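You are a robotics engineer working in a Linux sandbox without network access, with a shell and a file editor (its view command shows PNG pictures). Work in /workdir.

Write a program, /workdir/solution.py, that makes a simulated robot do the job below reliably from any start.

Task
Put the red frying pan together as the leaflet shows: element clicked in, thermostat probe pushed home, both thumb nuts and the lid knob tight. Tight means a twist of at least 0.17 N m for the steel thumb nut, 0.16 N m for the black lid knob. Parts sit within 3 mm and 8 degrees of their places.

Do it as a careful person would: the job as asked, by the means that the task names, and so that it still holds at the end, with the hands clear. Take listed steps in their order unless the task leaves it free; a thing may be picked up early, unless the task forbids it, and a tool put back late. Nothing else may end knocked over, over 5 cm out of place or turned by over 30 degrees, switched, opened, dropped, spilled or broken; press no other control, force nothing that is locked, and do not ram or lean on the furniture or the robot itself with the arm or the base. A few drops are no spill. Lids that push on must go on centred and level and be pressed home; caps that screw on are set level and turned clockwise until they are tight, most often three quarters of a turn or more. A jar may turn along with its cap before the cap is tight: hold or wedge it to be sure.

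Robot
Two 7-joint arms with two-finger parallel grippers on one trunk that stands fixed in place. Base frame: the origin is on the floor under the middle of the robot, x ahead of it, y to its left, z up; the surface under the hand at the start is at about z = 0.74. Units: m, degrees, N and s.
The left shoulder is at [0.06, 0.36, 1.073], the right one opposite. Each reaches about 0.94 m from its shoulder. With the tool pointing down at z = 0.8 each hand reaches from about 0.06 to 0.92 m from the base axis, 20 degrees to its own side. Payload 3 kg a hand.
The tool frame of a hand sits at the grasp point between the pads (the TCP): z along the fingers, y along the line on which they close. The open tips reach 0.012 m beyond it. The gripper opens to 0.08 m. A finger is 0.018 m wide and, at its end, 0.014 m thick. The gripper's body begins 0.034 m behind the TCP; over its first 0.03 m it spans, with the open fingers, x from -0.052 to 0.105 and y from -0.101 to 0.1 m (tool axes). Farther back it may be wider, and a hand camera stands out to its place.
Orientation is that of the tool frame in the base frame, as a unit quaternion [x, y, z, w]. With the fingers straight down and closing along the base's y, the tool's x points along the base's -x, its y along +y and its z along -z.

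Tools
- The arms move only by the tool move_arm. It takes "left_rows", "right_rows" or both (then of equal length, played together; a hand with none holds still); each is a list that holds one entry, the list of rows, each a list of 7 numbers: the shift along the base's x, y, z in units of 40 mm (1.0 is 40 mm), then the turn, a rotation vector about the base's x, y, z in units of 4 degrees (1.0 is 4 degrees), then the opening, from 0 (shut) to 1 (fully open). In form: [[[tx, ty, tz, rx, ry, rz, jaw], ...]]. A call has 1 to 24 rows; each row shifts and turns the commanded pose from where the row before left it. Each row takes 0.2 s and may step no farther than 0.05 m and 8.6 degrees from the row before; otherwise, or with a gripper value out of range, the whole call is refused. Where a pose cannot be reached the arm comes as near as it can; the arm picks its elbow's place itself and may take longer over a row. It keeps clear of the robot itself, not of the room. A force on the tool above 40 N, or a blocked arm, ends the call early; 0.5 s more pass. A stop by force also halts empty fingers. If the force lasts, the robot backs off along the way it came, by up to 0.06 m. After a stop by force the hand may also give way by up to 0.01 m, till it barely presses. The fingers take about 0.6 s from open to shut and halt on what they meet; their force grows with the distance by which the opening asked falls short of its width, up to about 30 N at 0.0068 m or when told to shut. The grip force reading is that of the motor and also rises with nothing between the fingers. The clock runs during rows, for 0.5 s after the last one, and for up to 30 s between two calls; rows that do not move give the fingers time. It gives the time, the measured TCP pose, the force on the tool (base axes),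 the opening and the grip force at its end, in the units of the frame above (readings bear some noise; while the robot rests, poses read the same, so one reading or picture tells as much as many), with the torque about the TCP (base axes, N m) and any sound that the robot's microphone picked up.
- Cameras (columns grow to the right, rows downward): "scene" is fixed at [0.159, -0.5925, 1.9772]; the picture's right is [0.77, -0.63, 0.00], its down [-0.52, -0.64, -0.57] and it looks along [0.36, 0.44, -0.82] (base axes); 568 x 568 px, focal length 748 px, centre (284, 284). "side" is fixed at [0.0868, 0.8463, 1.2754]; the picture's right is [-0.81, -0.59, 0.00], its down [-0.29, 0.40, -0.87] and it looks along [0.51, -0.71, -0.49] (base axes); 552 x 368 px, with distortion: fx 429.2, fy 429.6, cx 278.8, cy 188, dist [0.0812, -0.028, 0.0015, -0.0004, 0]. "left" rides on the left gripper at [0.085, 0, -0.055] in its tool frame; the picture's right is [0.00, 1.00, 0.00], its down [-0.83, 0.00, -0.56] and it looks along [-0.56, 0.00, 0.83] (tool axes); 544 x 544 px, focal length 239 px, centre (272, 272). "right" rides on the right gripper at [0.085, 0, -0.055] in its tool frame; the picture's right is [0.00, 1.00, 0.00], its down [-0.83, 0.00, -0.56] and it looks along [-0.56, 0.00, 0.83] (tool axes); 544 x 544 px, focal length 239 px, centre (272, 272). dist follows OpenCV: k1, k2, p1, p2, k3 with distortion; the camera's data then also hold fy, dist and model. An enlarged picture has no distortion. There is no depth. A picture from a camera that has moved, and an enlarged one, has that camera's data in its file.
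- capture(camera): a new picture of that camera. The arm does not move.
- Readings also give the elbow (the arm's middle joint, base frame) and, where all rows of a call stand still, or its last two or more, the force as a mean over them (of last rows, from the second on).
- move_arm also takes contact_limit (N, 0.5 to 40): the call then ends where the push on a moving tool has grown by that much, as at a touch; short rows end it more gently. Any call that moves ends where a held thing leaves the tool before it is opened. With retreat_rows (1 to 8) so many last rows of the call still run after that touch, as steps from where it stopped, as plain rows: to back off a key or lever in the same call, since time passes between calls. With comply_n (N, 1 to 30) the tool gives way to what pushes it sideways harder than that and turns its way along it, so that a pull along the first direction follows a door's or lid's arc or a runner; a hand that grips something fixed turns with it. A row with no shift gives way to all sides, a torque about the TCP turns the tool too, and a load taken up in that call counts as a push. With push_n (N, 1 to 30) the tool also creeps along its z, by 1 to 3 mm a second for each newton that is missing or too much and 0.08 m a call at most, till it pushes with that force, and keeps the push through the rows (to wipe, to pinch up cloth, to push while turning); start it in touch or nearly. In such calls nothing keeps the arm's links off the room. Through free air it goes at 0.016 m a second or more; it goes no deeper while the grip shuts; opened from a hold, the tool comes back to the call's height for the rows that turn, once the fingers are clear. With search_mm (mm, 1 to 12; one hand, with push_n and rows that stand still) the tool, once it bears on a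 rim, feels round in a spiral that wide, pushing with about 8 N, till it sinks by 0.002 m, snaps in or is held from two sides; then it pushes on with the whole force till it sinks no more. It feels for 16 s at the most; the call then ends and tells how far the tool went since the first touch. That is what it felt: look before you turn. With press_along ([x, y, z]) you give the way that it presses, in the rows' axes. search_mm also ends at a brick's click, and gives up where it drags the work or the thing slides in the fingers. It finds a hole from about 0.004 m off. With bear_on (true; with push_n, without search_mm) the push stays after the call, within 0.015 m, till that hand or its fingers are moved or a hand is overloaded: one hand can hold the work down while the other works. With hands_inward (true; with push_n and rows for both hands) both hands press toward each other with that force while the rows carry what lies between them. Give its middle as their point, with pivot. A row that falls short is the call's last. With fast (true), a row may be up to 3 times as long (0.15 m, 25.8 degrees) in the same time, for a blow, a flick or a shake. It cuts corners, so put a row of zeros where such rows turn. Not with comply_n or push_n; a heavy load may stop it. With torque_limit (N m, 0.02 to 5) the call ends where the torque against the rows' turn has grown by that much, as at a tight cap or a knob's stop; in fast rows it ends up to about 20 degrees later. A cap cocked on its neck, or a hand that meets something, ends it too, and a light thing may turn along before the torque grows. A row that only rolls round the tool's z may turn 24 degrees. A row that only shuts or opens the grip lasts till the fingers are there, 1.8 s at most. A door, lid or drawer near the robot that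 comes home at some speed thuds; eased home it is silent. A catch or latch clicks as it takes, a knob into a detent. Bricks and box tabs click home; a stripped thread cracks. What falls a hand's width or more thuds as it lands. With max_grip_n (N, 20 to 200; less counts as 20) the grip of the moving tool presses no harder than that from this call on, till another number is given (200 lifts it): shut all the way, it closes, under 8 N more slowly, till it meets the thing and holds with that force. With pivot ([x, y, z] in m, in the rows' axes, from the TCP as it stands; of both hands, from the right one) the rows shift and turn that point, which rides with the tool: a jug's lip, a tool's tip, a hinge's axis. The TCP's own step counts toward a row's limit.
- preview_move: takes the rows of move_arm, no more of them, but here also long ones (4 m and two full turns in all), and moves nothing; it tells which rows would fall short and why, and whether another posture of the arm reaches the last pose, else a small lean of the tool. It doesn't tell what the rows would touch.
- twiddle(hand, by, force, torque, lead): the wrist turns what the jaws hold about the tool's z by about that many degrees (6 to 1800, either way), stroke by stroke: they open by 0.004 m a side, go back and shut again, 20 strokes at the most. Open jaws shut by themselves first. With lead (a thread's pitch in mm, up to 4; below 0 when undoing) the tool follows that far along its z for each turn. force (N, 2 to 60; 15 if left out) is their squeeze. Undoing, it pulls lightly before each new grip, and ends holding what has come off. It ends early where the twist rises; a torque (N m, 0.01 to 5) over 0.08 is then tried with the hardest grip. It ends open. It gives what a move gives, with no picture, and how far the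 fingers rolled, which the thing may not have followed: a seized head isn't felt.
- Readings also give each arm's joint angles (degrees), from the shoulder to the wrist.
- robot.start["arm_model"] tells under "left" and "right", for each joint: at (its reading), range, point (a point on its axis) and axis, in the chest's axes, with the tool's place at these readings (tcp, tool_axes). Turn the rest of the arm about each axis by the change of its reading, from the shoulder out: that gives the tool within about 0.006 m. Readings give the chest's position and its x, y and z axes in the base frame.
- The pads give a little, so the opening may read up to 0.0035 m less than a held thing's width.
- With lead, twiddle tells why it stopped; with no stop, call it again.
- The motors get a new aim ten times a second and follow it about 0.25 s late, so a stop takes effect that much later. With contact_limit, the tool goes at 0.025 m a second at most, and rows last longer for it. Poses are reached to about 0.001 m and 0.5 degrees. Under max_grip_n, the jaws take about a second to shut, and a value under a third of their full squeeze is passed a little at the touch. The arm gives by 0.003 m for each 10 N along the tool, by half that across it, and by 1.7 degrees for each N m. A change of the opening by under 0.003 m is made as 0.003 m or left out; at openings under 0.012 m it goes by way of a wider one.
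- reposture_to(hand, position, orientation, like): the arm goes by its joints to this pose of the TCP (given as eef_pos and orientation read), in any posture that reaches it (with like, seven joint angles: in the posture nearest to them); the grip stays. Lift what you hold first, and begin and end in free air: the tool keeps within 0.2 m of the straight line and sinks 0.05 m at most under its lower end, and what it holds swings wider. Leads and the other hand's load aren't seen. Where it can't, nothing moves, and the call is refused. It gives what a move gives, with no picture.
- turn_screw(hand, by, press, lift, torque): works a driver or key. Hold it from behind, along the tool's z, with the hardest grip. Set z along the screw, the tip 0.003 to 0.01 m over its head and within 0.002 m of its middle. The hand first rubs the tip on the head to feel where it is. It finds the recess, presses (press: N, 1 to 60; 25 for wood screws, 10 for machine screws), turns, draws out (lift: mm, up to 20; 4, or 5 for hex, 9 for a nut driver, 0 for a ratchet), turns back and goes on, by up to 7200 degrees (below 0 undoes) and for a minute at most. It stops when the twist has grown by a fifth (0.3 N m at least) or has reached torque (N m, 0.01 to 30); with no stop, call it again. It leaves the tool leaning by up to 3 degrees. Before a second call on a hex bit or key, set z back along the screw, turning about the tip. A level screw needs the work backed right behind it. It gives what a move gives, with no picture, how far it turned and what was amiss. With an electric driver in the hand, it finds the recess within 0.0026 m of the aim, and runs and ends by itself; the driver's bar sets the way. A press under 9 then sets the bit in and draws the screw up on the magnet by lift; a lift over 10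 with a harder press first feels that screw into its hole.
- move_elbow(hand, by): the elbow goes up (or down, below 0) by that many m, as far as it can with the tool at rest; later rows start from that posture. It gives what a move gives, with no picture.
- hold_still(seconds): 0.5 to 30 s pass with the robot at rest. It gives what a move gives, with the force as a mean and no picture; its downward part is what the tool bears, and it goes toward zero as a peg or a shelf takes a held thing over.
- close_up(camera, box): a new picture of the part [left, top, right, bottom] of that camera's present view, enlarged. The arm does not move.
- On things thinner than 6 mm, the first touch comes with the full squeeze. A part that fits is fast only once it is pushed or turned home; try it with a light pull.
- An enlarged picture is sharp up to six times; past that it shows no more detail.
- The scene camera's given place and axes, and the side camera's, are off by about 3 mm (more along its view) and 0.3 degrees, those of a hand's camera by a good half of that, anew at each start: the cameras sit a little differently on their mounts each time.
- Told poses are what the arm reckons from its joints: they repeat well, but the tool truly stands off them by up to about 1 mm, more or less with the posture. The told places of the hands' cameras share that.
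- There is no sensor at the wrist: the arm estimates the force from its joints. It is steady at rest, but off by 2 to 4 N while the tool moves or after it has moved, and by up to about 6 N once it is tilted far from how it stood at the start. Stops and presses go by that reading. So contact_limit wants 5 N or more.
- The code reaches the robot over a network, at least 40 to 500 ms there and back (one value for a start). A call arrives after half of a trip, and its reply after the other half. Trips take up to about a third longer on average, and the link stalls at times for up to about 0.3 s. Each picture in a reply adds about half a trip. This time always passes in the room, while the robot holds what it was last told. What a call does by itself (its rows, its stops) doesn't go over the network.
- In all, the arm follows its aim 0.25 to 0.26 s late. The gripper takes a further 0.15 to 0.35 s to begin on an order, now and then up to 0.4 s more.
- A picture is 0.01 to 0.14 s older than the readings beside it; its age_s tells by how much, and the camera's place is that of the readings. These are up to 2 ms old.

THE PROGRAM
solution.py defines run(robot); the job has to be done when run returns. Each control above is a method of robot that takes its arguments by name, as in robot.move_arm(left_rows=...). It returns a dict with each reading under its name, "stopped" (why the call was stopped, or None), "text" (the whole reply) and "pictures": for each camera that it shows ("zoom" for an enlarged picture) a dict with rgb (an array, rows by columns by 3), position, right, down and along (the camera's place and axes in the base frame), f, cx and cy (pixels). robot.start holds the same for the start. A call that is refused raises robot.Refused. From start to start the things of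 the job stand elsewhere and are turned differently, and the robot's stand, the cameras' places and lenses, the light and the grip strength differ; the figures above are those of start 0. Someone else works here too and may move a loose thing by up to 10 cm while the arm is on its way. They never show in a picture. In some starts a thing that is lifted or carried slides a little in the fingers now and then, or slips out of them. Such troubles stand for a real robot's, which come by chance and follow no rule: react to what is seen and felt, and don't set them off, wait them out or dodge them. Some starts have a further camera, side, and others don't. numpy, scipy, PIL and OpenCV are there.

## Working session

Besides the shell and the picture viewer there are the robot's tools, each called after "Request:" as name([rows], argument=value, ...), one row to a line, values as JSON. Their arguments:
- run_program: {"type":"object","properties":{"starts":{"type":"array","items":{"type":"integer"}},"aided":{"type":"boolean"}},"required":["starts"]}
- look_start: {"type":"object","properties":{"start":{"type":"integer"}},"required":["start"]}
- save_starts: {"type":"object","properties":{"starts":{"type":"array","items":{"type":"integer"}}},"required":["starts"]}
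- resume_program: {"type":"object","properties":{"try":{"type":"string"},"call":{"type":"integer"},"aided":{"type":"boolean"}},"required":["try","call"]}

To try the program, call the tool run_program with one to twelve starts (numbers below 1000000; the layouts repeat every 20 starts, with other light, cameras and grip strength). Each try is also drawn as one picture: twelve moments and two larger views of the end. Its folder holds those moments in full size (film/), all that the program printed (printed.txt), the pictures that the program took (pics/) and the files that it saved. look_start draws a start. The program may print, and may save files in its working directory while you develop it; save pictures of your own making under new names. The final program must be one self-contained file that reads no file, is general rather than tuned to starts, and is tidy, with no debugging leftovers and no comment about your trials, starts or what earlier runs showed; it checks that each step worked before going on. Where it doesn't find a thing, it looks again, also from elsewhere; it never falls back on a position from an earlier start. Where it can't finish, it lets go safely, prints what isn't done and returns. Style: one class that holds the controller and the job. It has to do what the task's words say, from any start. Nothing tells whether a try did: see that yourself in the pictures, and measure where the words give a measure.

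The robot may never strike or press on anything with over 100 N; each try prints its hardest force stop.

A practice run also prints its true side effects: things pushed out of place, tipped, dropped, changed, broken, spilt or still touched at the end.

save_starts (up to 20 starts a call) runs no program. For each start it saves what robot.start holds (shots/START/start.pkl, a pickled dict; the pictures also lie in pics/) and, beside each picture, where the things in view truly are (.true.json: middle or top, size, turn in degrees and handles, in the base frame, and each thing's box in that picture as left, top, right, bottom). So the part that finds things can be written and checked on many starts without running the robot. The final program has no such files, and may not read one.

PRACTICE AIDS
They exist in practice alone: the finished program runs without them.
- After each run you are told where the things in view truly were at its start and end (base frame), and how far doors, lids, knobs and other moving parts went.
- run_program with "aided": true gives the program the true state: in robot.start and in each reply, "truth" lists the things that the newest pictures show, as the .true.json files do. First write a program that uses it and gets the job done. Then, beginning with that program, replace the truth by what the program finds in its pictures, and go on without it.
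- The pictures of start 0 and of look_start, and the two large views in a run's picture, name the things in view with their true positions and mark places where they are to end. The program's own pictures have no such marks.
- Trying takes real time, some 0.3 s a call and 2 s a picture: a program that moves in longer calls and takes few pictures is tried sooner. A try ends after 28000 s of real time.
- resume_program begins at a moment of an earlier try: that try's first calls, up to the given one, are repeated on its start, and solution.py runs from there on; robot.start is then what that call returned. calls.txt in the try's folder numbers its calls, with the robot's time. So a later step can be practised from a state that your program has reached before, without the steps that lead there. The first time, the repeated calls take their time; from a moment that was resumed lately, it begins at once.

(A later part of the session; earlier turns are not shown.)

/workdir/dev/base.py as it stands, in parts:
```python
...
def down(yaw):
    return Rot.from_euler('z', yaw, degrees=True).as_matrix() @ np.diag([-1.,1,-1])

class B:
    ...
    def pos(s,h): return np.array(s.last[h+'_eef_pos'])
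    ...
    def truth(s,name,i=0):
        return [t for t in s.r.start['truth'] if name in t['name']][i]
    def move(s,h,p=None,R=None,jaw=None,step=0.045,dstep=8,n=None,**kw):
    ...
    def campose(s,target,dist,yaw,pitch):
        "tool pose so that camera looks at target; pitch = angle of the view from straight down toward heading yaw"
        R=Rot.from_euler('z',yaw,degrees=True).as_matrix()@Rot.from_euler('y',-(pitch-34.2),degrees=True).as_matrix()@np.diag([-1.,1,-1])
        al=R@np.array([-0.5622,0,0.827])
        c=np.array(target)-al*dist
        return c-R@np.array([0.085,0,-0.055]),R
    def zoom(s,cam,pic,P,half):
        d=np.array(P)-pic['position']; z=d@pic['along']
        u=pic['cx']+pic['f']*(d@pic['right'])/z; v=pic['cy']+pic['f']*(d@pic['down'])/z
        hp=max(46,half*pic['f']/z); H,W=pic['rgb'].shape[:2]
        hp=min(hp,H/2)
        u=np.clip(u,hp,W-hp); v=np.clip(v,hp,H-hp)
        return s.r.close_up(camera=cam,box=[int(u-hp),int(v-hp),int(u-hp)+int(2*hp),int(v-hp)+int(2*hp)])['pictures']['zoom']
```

Request:
run_program(starts=[9], aided=true)

```text
start 9: the program ran to its end; ended at 7 s after 11 calls; force stops 0; side effects: none; picture: runs/003_start9/film.png
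truly, at the start (base frame, m): frying pan stand middle [0.524, 0.077, 0.783], turned -91.0 degrees; reflector dish middle [0.419, 0.42, 0.752], turned -95.0 degrees; red pan middle [0.588, 0.351, 0.772], turned -95.0 degrees; side handle middle [0.477, -0.18, 0.755], turned -91.0 degrees; side handle middle [0.399, -0.178, 0.755], turned -91.0 degrees; round glass lid middle [0.594, -0.306, 0.77], turned -91.0 degrees; grey thermostat probe middle [0.392, -0.289, 0.761], turned 105.0 degrees; heating element middle [0.416, 0.287, 0.755], turned -95.0 degrees; steel thumb nut middle [0.741, -0.203, 0.747], turned 167.0 degrees; steel thumb nut middle [0.575, -0.086, 0.747], turned 45.0 degrees; black lid knob middle [0.366, -0.372, 0.759], turned 96.0 degrees; frying pan leaflet middle [0.845, 0.157, 0.873], turned -80.0 degrees; white enamel tray middle [0.512, 0.357, 0.746], turned -95.0 degrees; cream enamel tray middle [0.52, -0.266, 0.746], turned -91.0 degrees
truly, at the end (base frame, m): frying pan stand middle [0.524, 0.077, 0.783], turned -91.0 degrees; reflector dish middle [0.419, 0.42, 0.752], turned -95.0 degrees; red pan middle [0.588, 0.351, 0.772], turned -95.0 degrees; side handle middle [0.477, -0.18, 0.755], turned -91.0 degrees; side handle middle [0.399, -0.178, 0.755], turned -91.0 degrees; round glass lid middle [0.594, -0.306, 0.77], turned -91.0 degrees; grey thermostat probe middle [0.392, -0.289, 0.761], turned 105.0 degrees; heating element middle [0.416, 0.287, 0.755], turned -95.0 degrees; steel thumb nut middle [0.741, -0.203, 0.747], turned 167.0 degrees; steel thumb nut middle [0.575, -0.086, 0.747], turned 45.0 degrees; black lid knob middle [0.366, -0.372, 0.759], turned 96.0 degrees; frying pan leaflet middle [0.845, 0.157,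 0.873], turned -80.0 degrees; cream enamel tray middle [0.52, -0.266, 0.746], turned -91.0 degrees; white enamel tray middle [0.512, 0.357, 0.746], turned -95.0 degrees
['Refused', 'start']
[0.63204404 0.12297666 1.05821417]
time_s: 1.5
left_eef_pos: [0.6321, 0.1227, 1.0577]
left_orientation: [-0.086, 0.98, 0.016, 0.179]
left_ft_force: [-0.8, 1.0, 2.5]
left_wrist_torque: [0.01, 0.0, -0.05]
left_grip_width: 0.08
left_finger_force: 0.0
left_joint angles: [21.8, 5.5, 2.7, 118.9, -18.7, 39.8, 47.2]
left_elbow: [0.163, 0.3152, 1.3801]
right_eef_pos: [0.587, -0.3506, 1.1054]
right_orientation: [-0.001, 1.0, 0.0, 0.0]
right_ft_force: [0.2, 0.1, -1.0]
right_wrist_torque: [-0.02, 0.01, 0.09]
right_grip_width: 0.08
right_finger_force: 0.1
right_joint angles: [1.2, -4.9, -0.1, 119.2, 0.0, 65.7, 1.0]
right_elbow: [0.115, -0.3589, 1.3949]
left joints allow a turn about the tool's z of: [250.0, -70.0]
chest position: [0.0001, -0.0001, 1.073]
chest axes: [[1.0, 0.0, 0.0], [0.0, 1.0, 0.0], [0.0, 0.0, 1.0]] [] 0.8196523189544678
10.945209503173828
```

```bash
cd /workdir; ls runs/003_start9/pics; cat > dev/mont.py <<'E'
import sys,cv2,numpy as np
# mont.py out cols size files...
out,cols,size=sys.argv[1],int(sys.argv[2]),int(sys.argv[3])
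ims=[]
for f in sys.argv[4:]:
    im=cv2.imread(f); h,w=im.shape[:2]; k=size/max(h,w)
    im=cv2.resize(im,(int(w*k),int(h*k)),interpolation=cv2.INTER_AREA if k<1 else cv2.INTER_CUBIC)
    c=np.zeros((size,size,3),np.uint8); c[:im.shape[0],:im.shape[1]]=im
    cv2.putText(c,f.split('/')[-1][:-4],(3,14),0,0.5,(0,255,255),1); ims.append(c)
while len(ims)%cols: ims.append(ims[0]*0)
cv2.imwrite(out,np.vstack([np.hstack(ims[i:i+cols]) for i in range(0,len(ims),cols)]))
E
python3 - <<'E'
import cv2,numpy as np,glob
f=sorted(glob.glob('/workdir/runs/003_start9/pics/*zoom.png'))
ims=[cv2.imread(x) for x in f]
n=ims[0].shape[0]; k=n/115
C=np.zeros((int(275*k)+2,int(325*k)+2,3),np.uint8); i=0
for y in (150,230,310):
    for x in (110,215,320):
        a,b=int((y-150)*k),int((x-110)*k); C[a:a+n,b:b+n]=ims[i]; i+=1
cv2.imwrite('/tmp/leaf.png',C[::-1,::-1])
E
```

```text
000_left.json
000_left.png
000_right.json
000_right.png
000_scene.json
000_scene.png
000_side.json
000_side.png
002_left.json
002_left.png
003_zoom.json
003_zoom.png
004_zoom.json
004_zoom.png
005_zoom.json
005_zoom.png
006_zoom.json
006_zoom.png
007_zoom.json
007_zoom.png
008_zoom.json
008_zoom.png
010_zoom.json
010_zoom.png
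011_zoom.json
011_zoom.png
012_zoom.json
012_zoom.png
```

View /tmp/leaf.png

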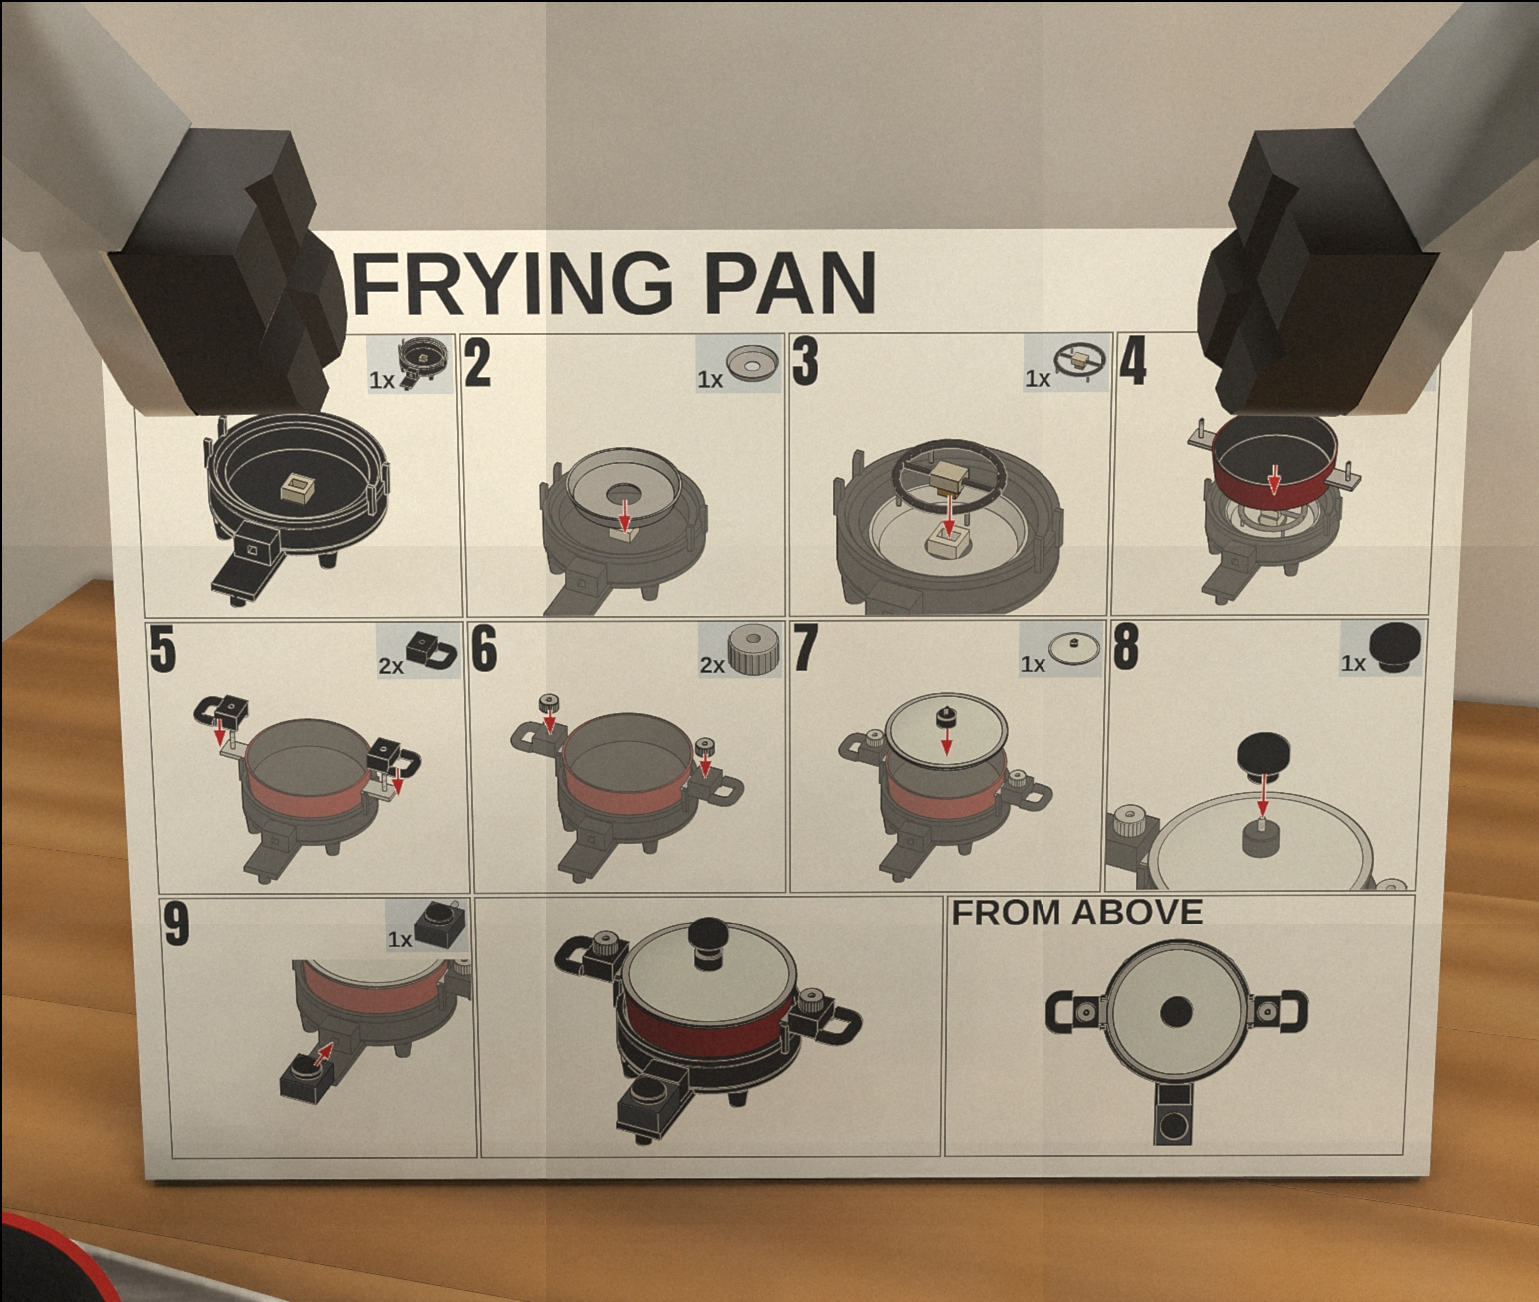

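```bash
cd /workdir; cat dev/base.py > solution.py; cat >> solution.py <<'E'
def run(robot):
    b=B(robot)
    def views(h,name,half,vs,i=0,c=None):
        c=np.array(b.truth(name,i)['centre']) if c is None else np.array(c)
        for dist,yaw,pitch in vs:
            p,R=b.campose(c,dist,yaw,pitch)
            # keep target above the fingers in the picture
            p=p+R@np.array([-0.25*dist,0,0])
            b.move(h,p,R)
            print(name,p.round(3),b.pos(h),b.last[h+'_joint angles'])
            pic=robot.capture(camera=h)['pictures'][h]
            b.zoom(h,pic,c,half)
    b.move('right',[0.45,-0.4,1.1])
    views('left','stand',0.13,[(0.30,0,14),(0.27,0,55),(0.27,-70,55),(0.27,60,55)])
    views('left','element',0.065,[(0.25,0,14),(0.22,0,60),(0.22,-70,60)])
    views('left','reflector',0.08,[(0.25,0,14),(0.22,0,55)])
    views('left','red pan',0.135,[(0.3,0,14),(0.27,0,55),(0.27,60,55)])
    b.move('left',[0.45,0.4,1.1],down(0))
    views('right','handle',0.05,[(0.22,0,14),(0.2,0,55),(0.2,70,60),(0.2,-70,60)])
    views('right','probe',0.05,[(0.22,0,14),(0.2,0,60),(0.2,70,60)])
    views('right','knob',0.03,[(0.22,0,14),(0.2,0,60)])
    views('right','nut',0.02,[(0.22,0,14),(0.2,0,60)],i=1)
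    views('right','glass',0.1,[(0.25,0,14),(0.22,0,60)])
E
```

```text
(no output)
```

Request:
run_program(starts=[9], aided=true)

```text
start 9: the program ran to its end; ended at 105 s after 77 calls; force stops 0; side effects: none; picture: runs/004_start9/film.png
truly, at the start (base frame, m): frying pan stand middle [0.524, 0.077, 0.783], turned -91.0 degrees; reflector dish middle [0.419, 0.42, 0.752], turned -95.0 degrees; red pan middle [0.588, 0.351, 0.772], turned -95.0 degrees; side handle middle [0.477, -0.18, 0.755], turned -91.0 degrees; side handle middle [0.399, -0.178, 0.755], turned -91.0 degrees; round glass lid middle [0.594, -0.306, 0.77], turned -91.0 degrees; grey thermostat probe middle [0.392, -0.289, 0.761], turned 105.0 degrees; heating element middle [0.416, 0.287, 0.755], turned -95.0 degrees; steel thumb nut middle [0.741, -0.203, 0.747], turned 167.0 degrees; steel thumb nut middle [0.575, -0.086, 0.747], turned 45.0 degrees; black lid knob middle [0.366, -0.372, 0.759], turned 96.0 degrees; frying pan leaflet middle [0.845, 0.157, 0.873], turned -80.0 degrees; white enamel tray middle [0.512, 0.357, 0.746], turned -95.0 degrees; cream enamel tray middle [0.52, -0.266, 0.746], turned -91.0 degrees
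truly, at the end (base frame, m): frying pan stand middle [0.524, 0.077, 0.783], turned -91.0 degrees; reflector dish middle [0.419, 0.42, 0.752], turned -95.0 degrees; red pan middle [0.588, 0.351, 0.772], turned -95.0 degrees; side handle middle [0.477, -0.18, 0.755], turned -91.0 degrees; side handle middle [0.399, -0.178, 0.755], turned -91.0 degrees; round glass lid middle [0.594, -0.306, 0.77], turned -91.0 degrees; grey thermostat probe middle [0.392, -0.289, 0.761], turned 105.0 degrees; heating element middle [0.416, 0.287, 0.755], turned -95.0 degrees; steel thumb nut middle [0.741, -0.203, 0.747], turned 167.0 degrees; steel thumb nut middle [0.575, -0.086, 0.747], turned 45.0 degrees; black lid knob middle [0.366, -0.372, 0.759], turned 96.0 degrees; cream enamel tray middle [0.52, -0.266, 0.746], turned -91.0 degrees; white enamel tray middle [0.512, 0.357, 0.746], turned -95.0 degrees
stand [0.583 0.077 0.967] [0.5823 0.0765 0.967 ] [19.2, 24.6, 7.7, 98.2, 5.8, 75.5, 24.4]
stand [0.465 0.077 0.941] [0.4652 0.0775 0.9405] [26.5, -1.5, 7.8, 147.1, -34.4, 20.3, 65.1]
stand [0.504 0.133 0.941] [0.504  0.1326 0.9413] [30.3, -0.4, -3.6, 144.6, 36.5, 24.7, -75.1]
stand [0.494 0.026 0.941] [0.4935 0.025  0.9409] [47.3, 12.5, -4.8, 122.6, -24.1, 52.3, 118.9]
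element [0.475 0.287 0.895] [0.4741 0.2874 0.8948] [21.8, 6.0, -12.9, 137.7, 5.3, 56.6, 4.7]
element [0.375 0.287 0.876] [0.3769 0.2861 0.8763] [137.4, 27.1, -95.4, 167.3, 113.8, 9.6, -66.8]
element [0.402 0.325 0.876] [0.4017 0.3253 0.876 ] [117.0, 25.4, -111.7, 163.9, 79.2, 47.9, -132.6]
reflector [0.478 0.42  0.892] [0.4778 0.4193 0.8925] [74.4, 47.4, -83.0, 134.0, 43.9, 72.3, -41.0]
reflector [0.389 0.42  0.876] [0.3891 0.4202 0.8765] [111.0, 39.2, -99.9, 169.3, 100.1, 33.0, -78.8]
red pan [0.647 0.351 0.956] [0.6467 0.3515 0.9565] [53.8, 51.8, -70.6, 94.5, 41.5, 90.7, -26.3]
red pan [0.529 0.351 0.93 ] [0.5292 0.3497 0.9289] [101.1, 36.2, -91.4, 148.8, 77.0, 31.3, -52.0]
red pan [0.558 0.3   0.93 ] [0.5589 0.3009 0.9296] [99.2, 63.1, -87.0, 136.3, 60.9, 50.9, 33.0]
handle [ 0.536 -0.18   0.868] [ 0.5357 -0.1803  0.8696] [9.8, 20.6, 9.2, 120.9, 3.8, 57.7, 16.7]
handle [ 0.459 -0.18   0.866] [ 0.4596 -0.1807  0.8656] [25.5, 4.9, -9.0, 153.2, -67.0, 5.7, 82.4]
handle [ 0.468 -0.206  0.864] [ 0.4673 -0.2053  0.863 ] [-73.0, 41.3, 71.2, 152.4, -65.0, 14.7, -16.0]
handle [ 0.468 -0.154  0.864] [ 0.4673 -0.1532  0.8657] [118.7, 62.1, -78.1, 138.4, 50.3, 50.1, 72.6]
probe [ 0.451 -0.289  0.874] [ 0.4505 -0.2881  0.8748] [87.5, 24.7, -76.5, 141.0, 31.3, 59.1, -15.1]
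probe [ 0.364 -0.289  0.87 ] [ 0.3643 -0.2892  0.8695] [137.9, 23.8, -96.0, 167.2, 121.6, 6.8, -75.3]
probe [ 0.383 -0.315  0.87 ] [ 0.3825 -0.3159  0.8699] [124.4, 24.8, -115.9, 167.1, 81.2, 45.4, -133.0]
knob [ 0.425 -0.372  0.872] [ 0.4245 -0.3714  0.8722] [88.4, 43.4, -86.0, 145.1, 45.7, 67.0, -36.4]
knob [ 0.338 -0.372  0.868] [ 0.3394 -0.3717  0.8682] [148.8, 17.8, -129.0, 171.1, 133.3, 5.9, -110.9]
nut [ 0.634 -0.086  0.86 ] [ 0.6342 -0.0847  0.8602] [54.6, 49.5, -41.2, 86.3, 37.2, 78.4, 3.3]
nut [ 0.547 -0.086  0.856] [ 0.5468 -0.087   0.8562] [83.6, 31.6, -43.8, 135.1, 49.8, 3.7, -1.4]
glass [ 0.653 -0.306  0.91 ] [ 0.6534 -0.3069  0.91  ] [45.5, 42.4, -50.3, 95.9, 31.0, 79.2, -15.0]
glass [ 0.553 -0.306  0.891] [ 0.5525 -0.3042  0.8919] [54.4, 12.3, -36.0, 147.0, 61.8, -2.4, -41.2]
```

```bash
cd /workdir/runs/004_start9/pics; Z=($(ls *zoom.png)); echo ${Z[@]}; python3 ../../../dev/mont.py /tmp/a.png 2 700 ${Z[@]:0:4}; python3 ../../../dev/mont.py /tmp/b.png 4 480 ${Z[@]:4:8}; python3 ../../../dev/mont.py /tmp/c.png 5 400 ${Z[@]:12:13}; cat ${Z[0]/png/json}
```

```text
004_zoom.png 008_zoom.png 011_zoom.png 015_zoom.png 018_zoom.png 022_zoom.png 025_zoom.png 029_zoom.png 032_zoom.png 036_zoom.png 039_zoom.png 043_zoom.png 048_zoom.png 051_zoom.png 055_zoom.png 059_zoom.png 062_zoom.png 066_zoom.png 070_zoom.png 073_zoom.png 077_zoom.png 081_zoom.png 084_zoom.png 088_zoom.png 091_zoom.png
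{"position": [0.521, 0.0764, 1.0477], "right": [-0.0023, 1.0, 0.0002], "down": [0.9692, 0.0021, 0.2466], "along": [0.2466, 0.0007, -0.9692], "f": 540.3, "cx": 273.1, "cy": 404.0, "age_s": 0.047}
```

View /tmp/a.png

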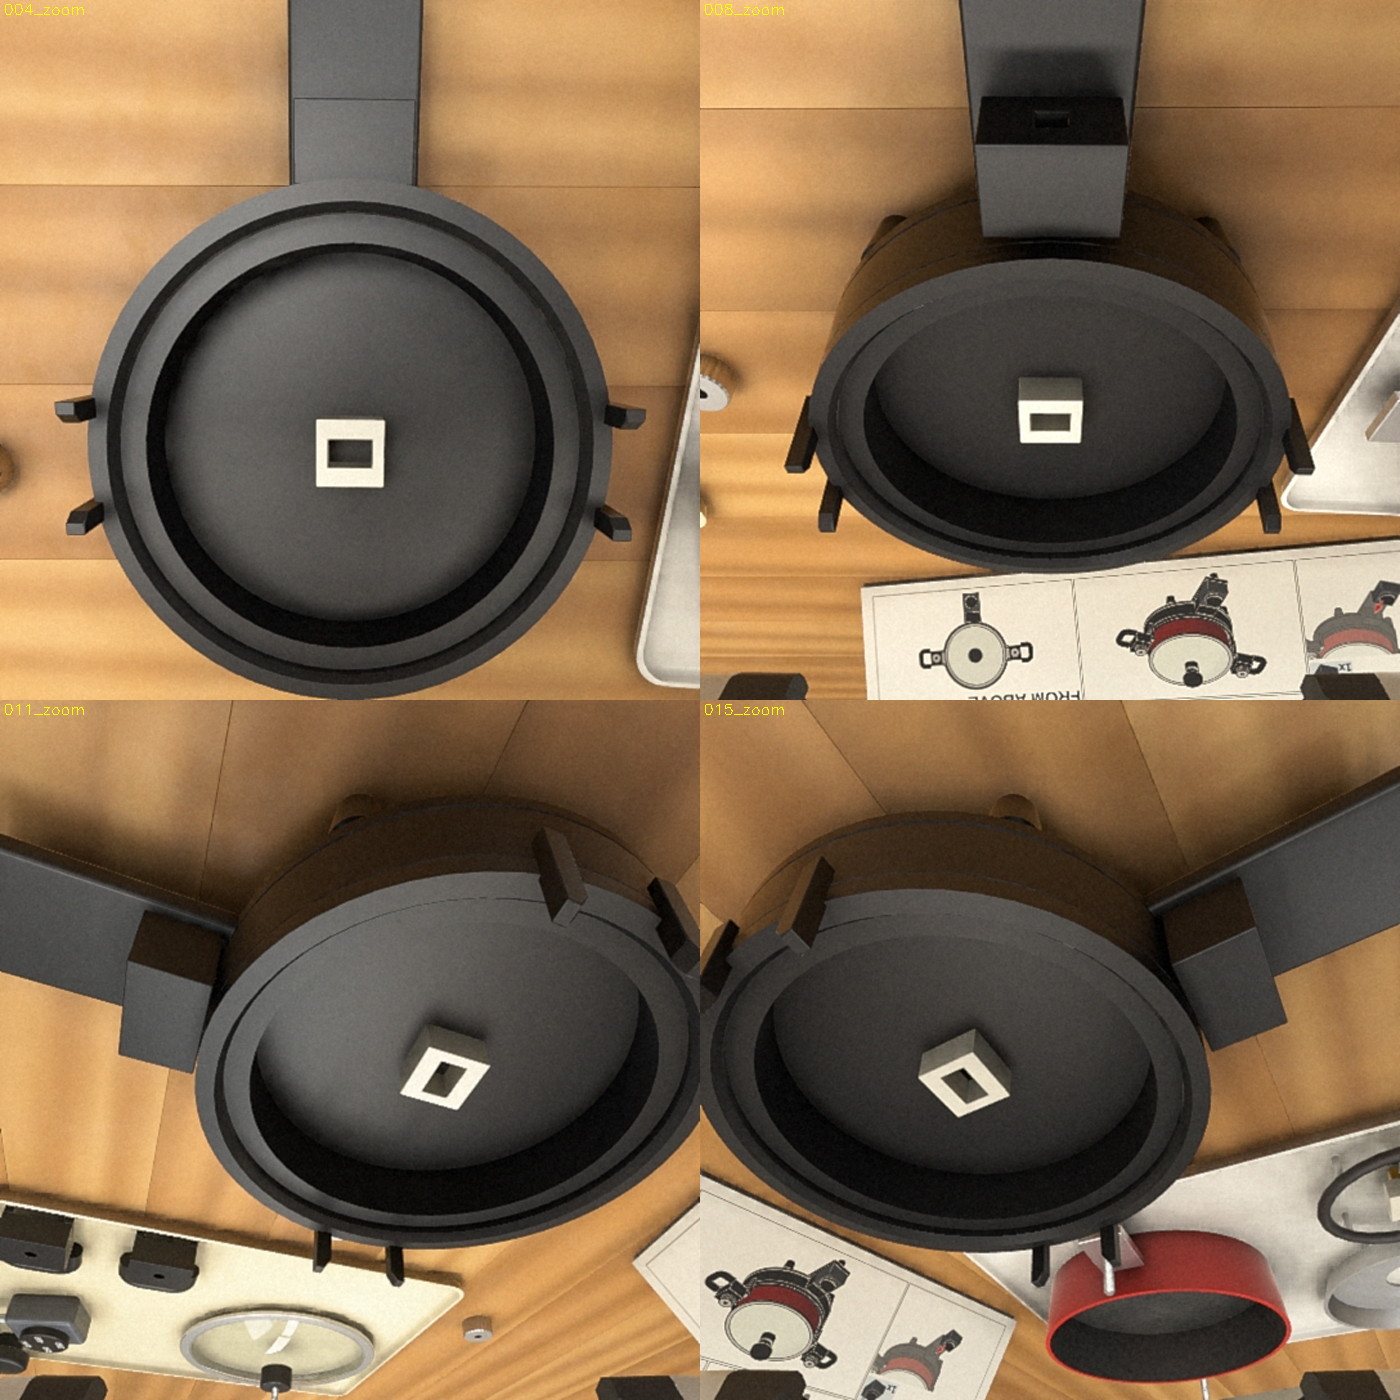

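View /tmp/b.png

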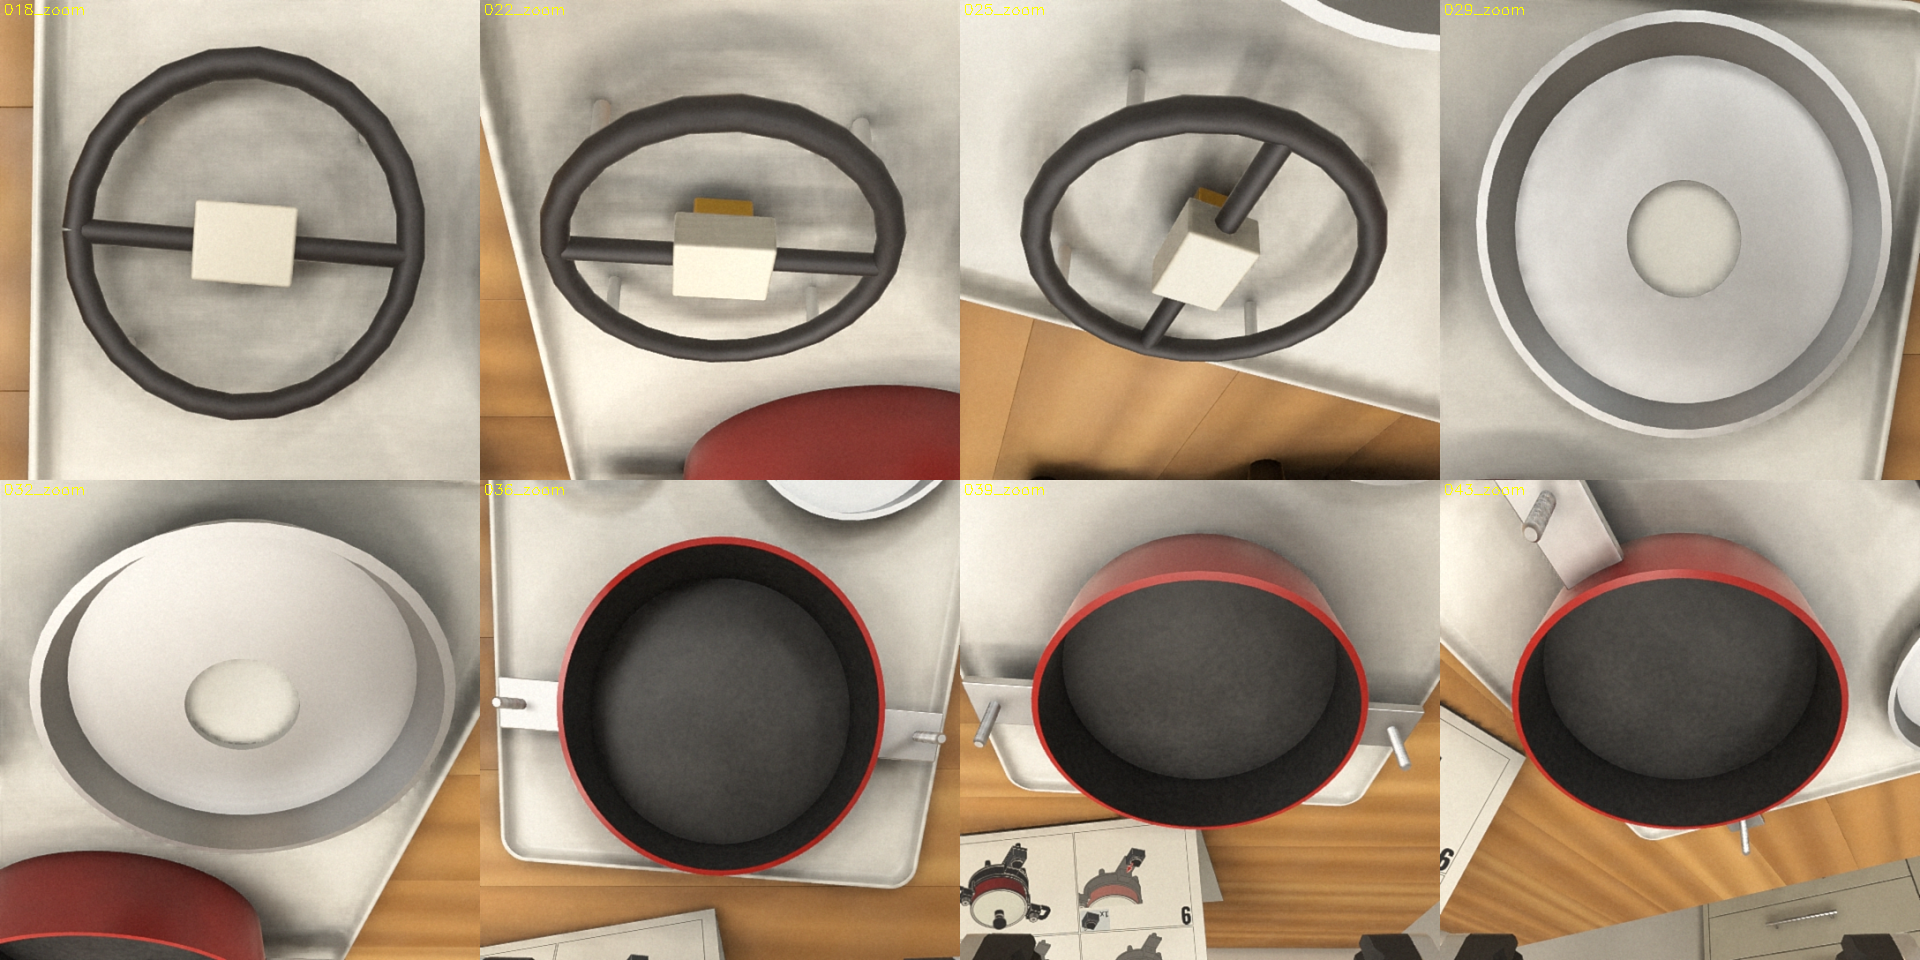

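View /tmp/c.png

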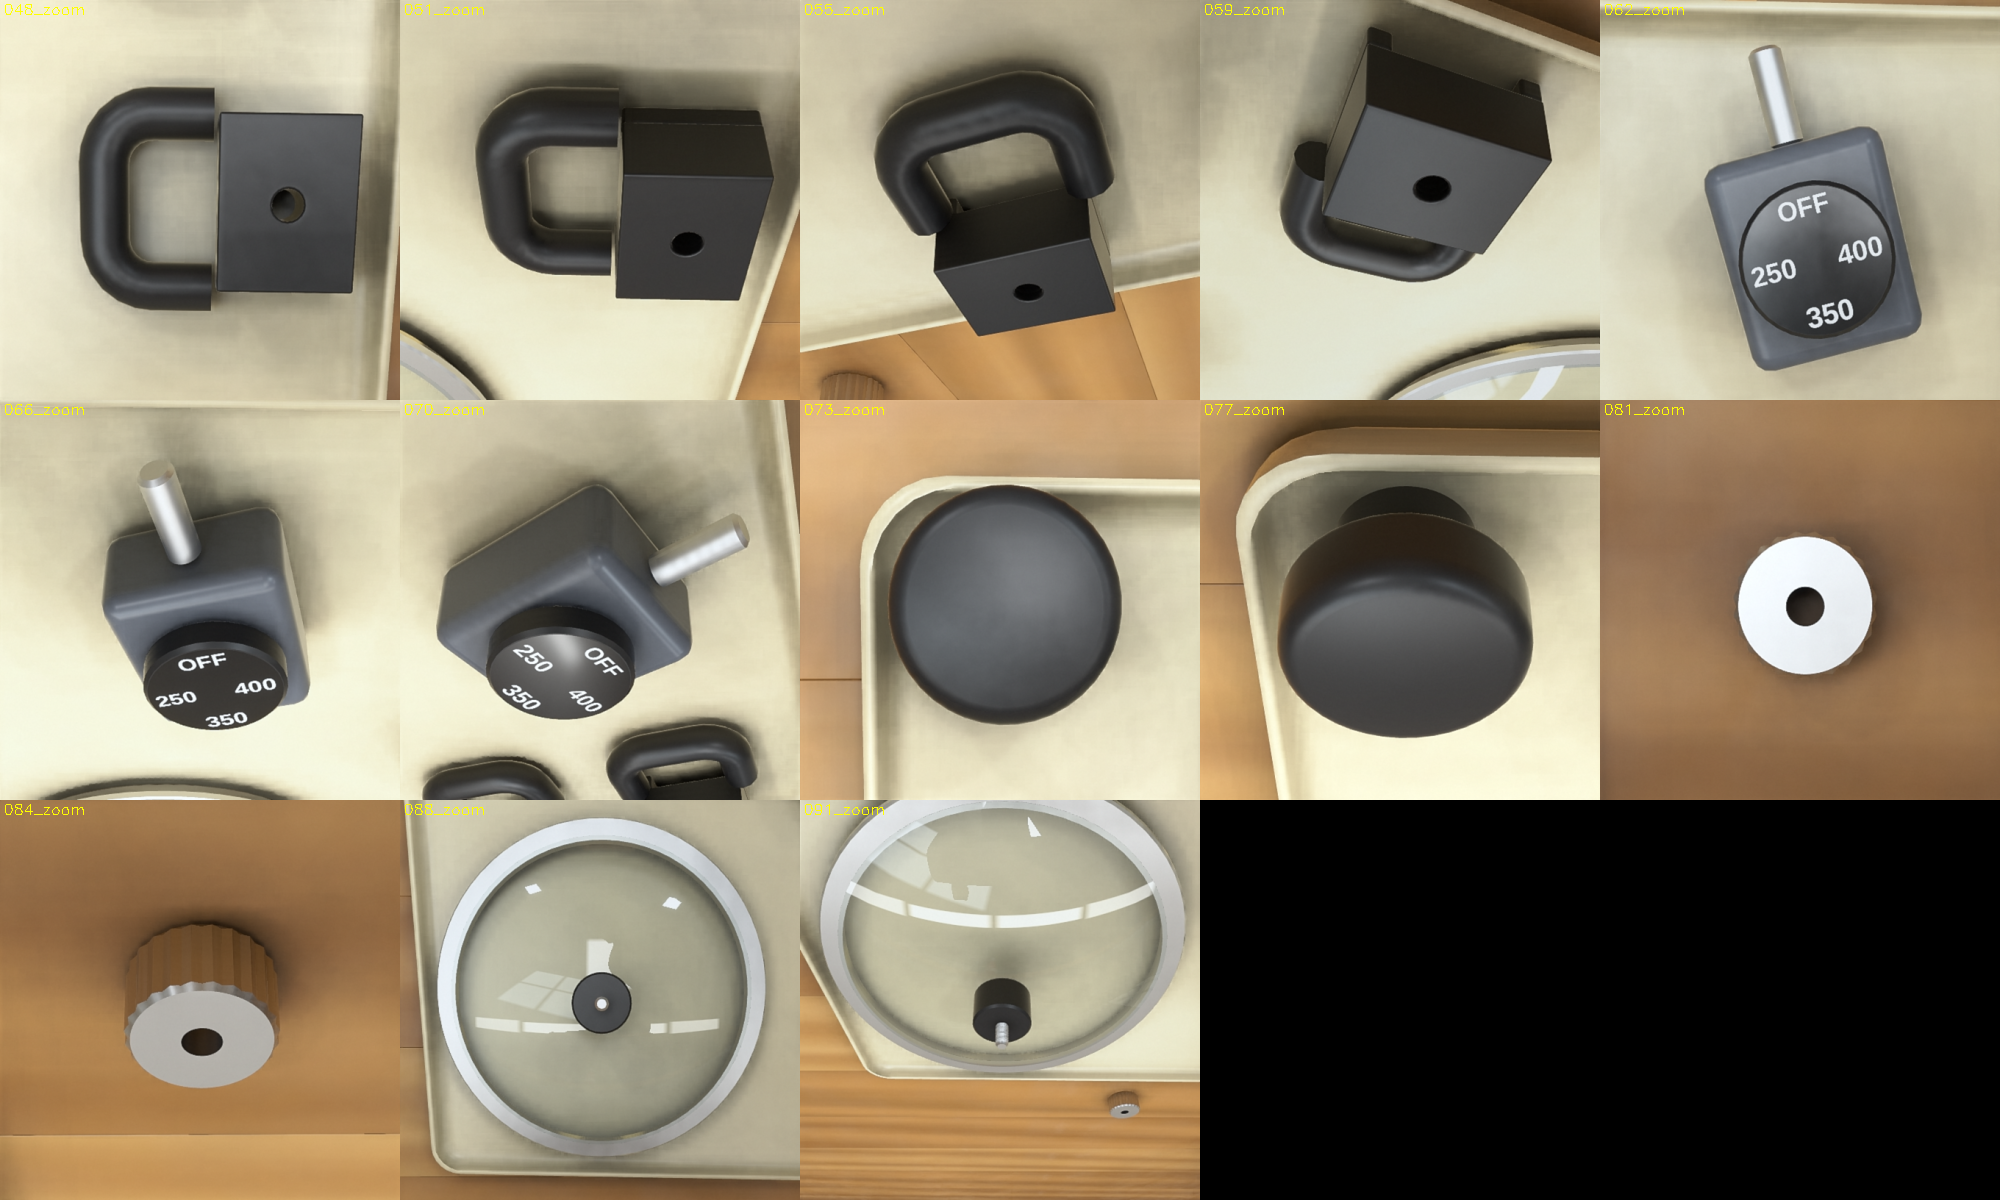

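```bash
cd /workdir; cat > dev/geo.py <<'E'
import json,numpy as np,cv2
def load(path):
    d=json.load(open(path+'.json')); d={k:(np.array(v) if isinstance(v,list) else v) for k,v in d.items()}
    d['rgb']=cv2.imread(path+'.png')[:,:,::-1].copy(); return d
def ray(c,u,v):
    d=c['along']+c['right']*(u-c['cx'])/c['f']+c['down']*(v-c['cy'])/c['f']; return d/np.linalg.norm(d)
def tri(obs):
    A=np.zeros((3,3));b=np.zeros(3)
    for c,u,v in obs:
        d=ray(c,u,v);M=np.eye(3)-np.outer(d,d);A+=M;b+=M@c['position']
    p=np.linalg.solve(A,b)
    e=[np.linalg.norm(np.cross(p-c['position'],ray(c,u,v))) for c,u,v in obs]
    return p,max(e)
def plane(c,u,v,z):
    d=ray(c,u,v); return c['position']+d*(z-c['position'][2])/d[2]
def proj(c,P):
    d=np.asarray(P)-c['position']; z=d@c['along']
    return np.stack([c['cx']+c['f']*(d@c['right'])/z,c['cy']+c['f']*(d@c['down'])/z],-1)
E
cat > /tmp/t.py <<'E'
import sys; sys.path.insert(0,'/workdir/dev')
from geo import *
np.set_printoptions(precision=1,suppress=True)
D='/workdir/runs/004_start9/pics/'
def T(name,size,org,yaw,*obs):
    o=[]
    for n,u,v in obs:
        c=load(D+f'{n:03d}_zoom'); o.append((c,(u%size)*544/size,(v%size)*544/size))
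    p,e=tri(o); q=p-org; a=np.radians(-yaw)
    print(name,np.array([q[0]*np.cos(a)-q[1]*np.sin(a),q[0]*np.sin(a)+q[1]*np.cos(a),q[2]])*1000,'err',round(e*1000,1))
o=np.array([0.524,0.077,0.74])
T('sock a',700,o,-91,(4,317,419),(8,1018,400),(11,428,1047),(15,919,1076))
T('sock b',700,o,-91,(4,385,421),(8,1083,401),(11,490,1066),(15,973,1047))
T('sock c',700,o,-91,(4,384,488),(8,1081,443),(11,461,1110),(15,1012,1088))
T('sock d',700,o,-91,(4,316,487),(8,1019,442),(11,401,1092),(15,961,1118))
T('sock base a',700,o,-91,(8,1020,377),(11,430,1025))
T('sock base b',700,o,-91,(8,1081,378),(11,486,1041),(15,975,1030))
T('port top a',700,o,-91,(4,295,99),(8,976,144),(11,128,958))
T('port top b',700,o,-91,(4,414,100),(8,1128,145),(15,1286,1022))
T('port top a2',700,o,-91,(4,295,99),(8,976,144),(11,119,1055))
T('port top b2',700,o,-91,(4,414,100),(8,1128,145),(11,128,958))
T('port top b3',700,o,-91,(4,414,100),(8,1128,145),(15,1253,917))
T('post',700,o,-91,(4,64,408),(8,796,466),(11,320,1268))
T('post',700,o,-91,(4,76,527),(8,827,526),(11,394,1283))
T('post',700,o,-91,(4,635,417),(8,1303,467),(11,563,912))
T('post',700,o,-91,(4,622,535),(8,1272,527))
o=np.array([0.416,0.287,0.744])
T('el a',480,o,-95,(18,197,201),(22,673,245),(25,1189,231))
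T('el b',480,o,-95,(18,297,208),(22,775,251),(25,1259,253))
T('el c',480,o,-95,(18,290,286),(22,766,299),(25,1215,310))
T('el d',480,o,-95,(18,192,279),(22,674,295),(25,1153,289))
T('el low b',480,o,-95,(22,775,217),(25,1259,222))
T('el low a',480,o,-95,(22,677,212),(25,1191,198))
T('plug low a',480,o,-95,(22,695,198),(25,1198,187))
T('plug low b',480,o,-95,(22,752,202),(25,1231,197))
o=np.array([0.588,0.351,0.744])
T('stud',480,o,-95,(36,496,702),(39,979,742),(43,1532,536))
T('stud',480,o,-95,(36,941,738),(39,1405,764),(43,1746,851))
T('lug',480,o,-95,(36,942,714),(39,1423,712))
T('lug',480,o,-95,(36,934,762),(39,1413,748))
o=np.array([0.477,-0.18,0.744])
T('hole',400,o,-91,(48,288,205),(51,687,243),(55,1028,292),(59,1432,188))
T('h a',400,o,-91,(48,221,113),(51,623,176),(55,1099,227),(59,1325,212))
T('h b',400,o,-91,(48,362,115),(51,773,178),(55,1115,310),(59,1366,104))
T('h c',400,o,-91,(48,352,293),(51,740,300),(55,978,335),(59,1551,160))
T('h d',400,o,-91,(48,218,291),(51,617,297),(55,935,271),(59,1482,253))
T('h lowb',400,o,-91,(51,761,124),(59,1368,47))
T('h lowb2',400,o,-91,(51,759,111),(59,1369,30))
o=np.array([0.392,-0.289,0.744])
T('pin tip',400,o,105,(62,1765,48),(66,156,473),(70,742,528))
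T('pin root',400,o,105,(62,1788,143),(66,185,552),(70,660,571))
T('dial',400,o,105,(62,1817,260),(66,215,685),(70,562,675))
o=np.array([0.594,-0.306,0.744])
T('lid stud',400,o,-91,(88,602,1003),(91,1002,1043))
o=np.array([0.575,-0.086,0.74])
T('nut',400,o,0,(81,1805,606),(84,202,1042))
E
python3 /tmp/t.py
```

```text
sock a [10.8 37.4 31.8] err 17.5
sock b [-8.8 39.2 29.4] err 17.6
sock c [-9.  37.3 54.6] err 18.4
sock d [ 8.9 35.7 57.1] err 15.1
sock base a [11.9 43.9  3. ] err 5.6
sock base b [-7.4 48.5  9.2] err 13.0
port top a [ 17.2 -80.1  29.2] err 13.8
port top b [-18.2 -79.6  54.5] err 0.6
port top a2 [ 20.7 -79.3  55.2] err 0.5
port top b2 [-18.4 -79.7  54.2] err 0.4
port top b3 [-14.2 -78.7  25.7] err 15.5
post [92.  19.5 82.6] err 0.7
post [91.4 57.7 83.4] err 0.7
post [-90.3  17.9  82.6] err 0.8
post [-91.5  58.   81.8] err 0.3
el a [10.3 -4.1  8.1] err 7.9
el b [-14.2  -3.   22. ] err 11.0
el c [-9.6  2.9 33.6] err 6.3
el d [12.7  1.7 23.1] err 11.2
el low b [-13.    6.1   3.4] err 7.1
el low a [ 9.9  3.1 -9.9] err 5.6
plug low a [  5.8   2.7 -13. ] err 3.5
plug low b [-7.7  3.2 -4.6] err 3.0
stud [112.6  -0.   55.1] err 0.7
stud [-111.9   -1.1   52.4] err 0.9
lug [-123.   -14.9   25.5] err 0.2
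lug [-126.5   10.8   27.1] err 3.2
hole [-20.   -0.4  25.2] err 0.6
h a [ -3.8 -20.8  24.2] err 2.6
h b [-35.8 -20.4  25.2] err 0.7
h c [-36.1  19.6  25.1] err 0.6
h d [-4.2 19.4 25. ] err 0.7
h lowb [-35.5 -20.9   7.8] err 0.1
h lowb2 [-35.8 -20.9   2.7] err 0.1
pin tip [ 0.4 37.2 15.2] err 0.5
pin root [ 0.4 15.4 15.4] err 0.8
dial [  0.2 -12.8  33.8] err 0.4
lid stud [-0.7  0.4 51.9] err 0.1
nut [ 1.   0.2 15. ] err 0.1
```

```bash
cd /workdir; cat > dev/fit.py <<'E'
import numpy as np,cv2
from geo import *
from scipy.optimize import least_squares
from scipy.ndimage import map_coordinates
def Rz(a):
    a=np.radians(a); return np.array([[np.cos(a),-np.sin(a),0],[np.sin(a),np.cos(a),0],[0,0,1]])
def circ(r,z,c=(0,0),n=90):
    t=np.linspace(0,2*np.pi,n,endpoint=False)
    return np.c_[c[0]+r*np.cos(t),c[1]+r*np.sin(t),np.full(n,z)],np.c_[-np.sin(t),np.cos(t),0*t]
def seg(a,b,n=12):
    a,b=np.array(a,float),np.array(b,float); t=np.linspace(0.12,0.88,n)[:,None]
    return a+t*(b-a),np.tile((b-a)/np.linalg.norm(b-a),(n,1))
def cat(*L): return np.vstack([l[0] for l in L]),np.vstack([l[1] for l in L])
def rect(x0,x1,y0,y1,z,n=12):
    c=[(x0,y0,z),(x1,y0,z),(x1,y1,z),(x0,y1,z)]
    return cat(*[seg(c[i],c[(i+1)%4],n) for i in range(4)])
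def world(m,pose):
    R=Rz(pose[3]); return m[0]@R.T/1000+np.array(pose[:3])/1000, m[1]@R.T
def fit(views,model,par,free,ranges=(8,5,3,2),out=None,gain=0.5,camfree=True):
    par=dict(par)
    G=[cv2.GaussianBlur(np.sqrt(v['rgb'].astype(np.float32)+4),(0,0),1.0) for v in views]
    off=np.zeros((len(views),3))
    def pts(p,i,o):
        P,T=world(model(p),[p['x'],p['y'],p['z'],p['yaw']]); P=P+o[i]/1000
        uv=proj(views[i],P)-0.5; t=proj(views[i],P+T*1e-4)-0.5-uv; t/=np.linalg.norm(t,axis=1)[:,None]+1e-12
        return uv,np.c_[t[:,1],-t[:,0]]
    for rg in ranges:
        obs=[]
        for i,v in enumerate(views):
            uv,n=pts(par,i,off); s=np.arange(-rg-1,rg+1.01,0.25)
            S=(uv[:,None]+n[:,None]*s[None,:,None]).astype(np.float32)
            pr=np.stack([map_coordinates(G[i][:,:,k],[S[...,1],S[...,0]],order=1,mode='nearest') for k in range(3)],-1)
            g=np.linalg.norm(pr[:,8:]-pr[:,:-8],axis=2); ss=s[4:-4]
            k=(g*np.exp(-0.5*(ss/(rg*1.0))**2)).argmax(1); ok=(k>0)&(k<len(ss)-1)&(g.max(1)>0.25)&(uv.min(1)>3)&(uv.max(1)<540)
            obs.append((uv+n*ss[k][:,None],n,ok))
        def res(x):
            p=dict(par); p.update(zip(free,x)); o=x[len(free):].reshape(-1,3)
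            return np.concatenate([((pts(p,i,o)[0]-q)*n).sum(1)[ok] for i,(q,n,ok) in enumerate(obs)]+[o.ravel()*(2 if camfree else 100)])
        r=least_squares(res,np.r_[[par[k] for k in free],off.ravel()],loss='cauchy',f_scale=max(0.5,rg/4))
        par.update(zip(free,r.x)); off=r.x[len(free):].reshape(-1,3)
    print({k:round(float(par[k]),2) for k in free},'med',np.median(abs(r.fun)).round(2)); print(off.round(2).tolist())
    if out:
        ims=[]
        for i,v in enumerate(views):
            im=cv2.resize((255*(v['rgb'][:,:,::-1]/255.)**gain).astype(np.uint8),None,fx=1.5,fy=1.5,interpolation=cv2.INTER_CUBIC)
            for u,w in (pts(par,i,off)[0]+0.5)*1.5: cv2.circle(im,(int(u*8-4),int(w*8-4)),7,(0,255,0),-1,cv2.LINE_AA,3)
            ims.append(im)
        if len(ims)%2: ims.append(ims[0]*0)
        cv2.imwrite(out,np.vstack([np.hstack(ims[i:i+2]) for i in range(0,len(ims),2)]))
    return par
E
cat > /tmp/t.py <<'E'
import sys; sys.path.insert(0,'/workdir/dev')
from fit import *
D='/workdir/runs/004_start9/pics/'
V=lambda *n:[load(D+f'{k:03d}_zoom') for k in n]
def stand(p):
    return cat(rect(-p['sx'],p['sx'],-p['sy'],p['sy'],p['sz']),rect(-p['hx'],p['hx'],-p['hy'],p['hy'],p['sz']),
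      circ(p['r1'],p['z1']),circ(p['r2'],p['z1']),circ(p['r3'],p['z3']),circ(p['r3'],p['z4']),
      rect(-p['px'],p['px'],p['py'],-92,p['pz']),seg((p['tx'],-120,p['tz']),(p['tx'],-165,p['tz'])),seg((-p['tx'],-120,p['tz']),(-p['tx'],-165,p['tz'])))
p=dict(x=524+37.5,y=76.3,z=740,yaw=-91,sx=12,sy=12,sz=43,hx=8,hy=5,r1=90,z1=62,r2=83,r3=70,z3=57,z4=28,px=20,py=-117,pz=55,tx=24,tz=26)
fit(V(4,8,11,15),stand,p,[k for k in p if k!='z'],ranges=(10,10,8,5,3,2),out='/tmp/a.png')
E
python3 /tmp/t.py
```

```text
{'x': 562.21, 'y': 76.06, 'yaw': -90.56, 'sx': 13.09, 'sy': 13.04, 'sz': 43.55, 'hx': 8.38, 'hy': 5.41, 'r1': 91.79, 'z1': 65.6, 'r2': 85.24, 'r3': 73.72, 'z3': 57.55, 'z4': 30.59, 'px': 19.69, 'py': -117.57, 'pz': 55.41, 'tx': 23.4, 'tz': 27.15} med 0.23
[[-0.12, 0.06, 0.37], [-0.48, -0.16, -0.04], [0.3, 0.25, -0.01], [0.08, -0.79, -0.07]]
```

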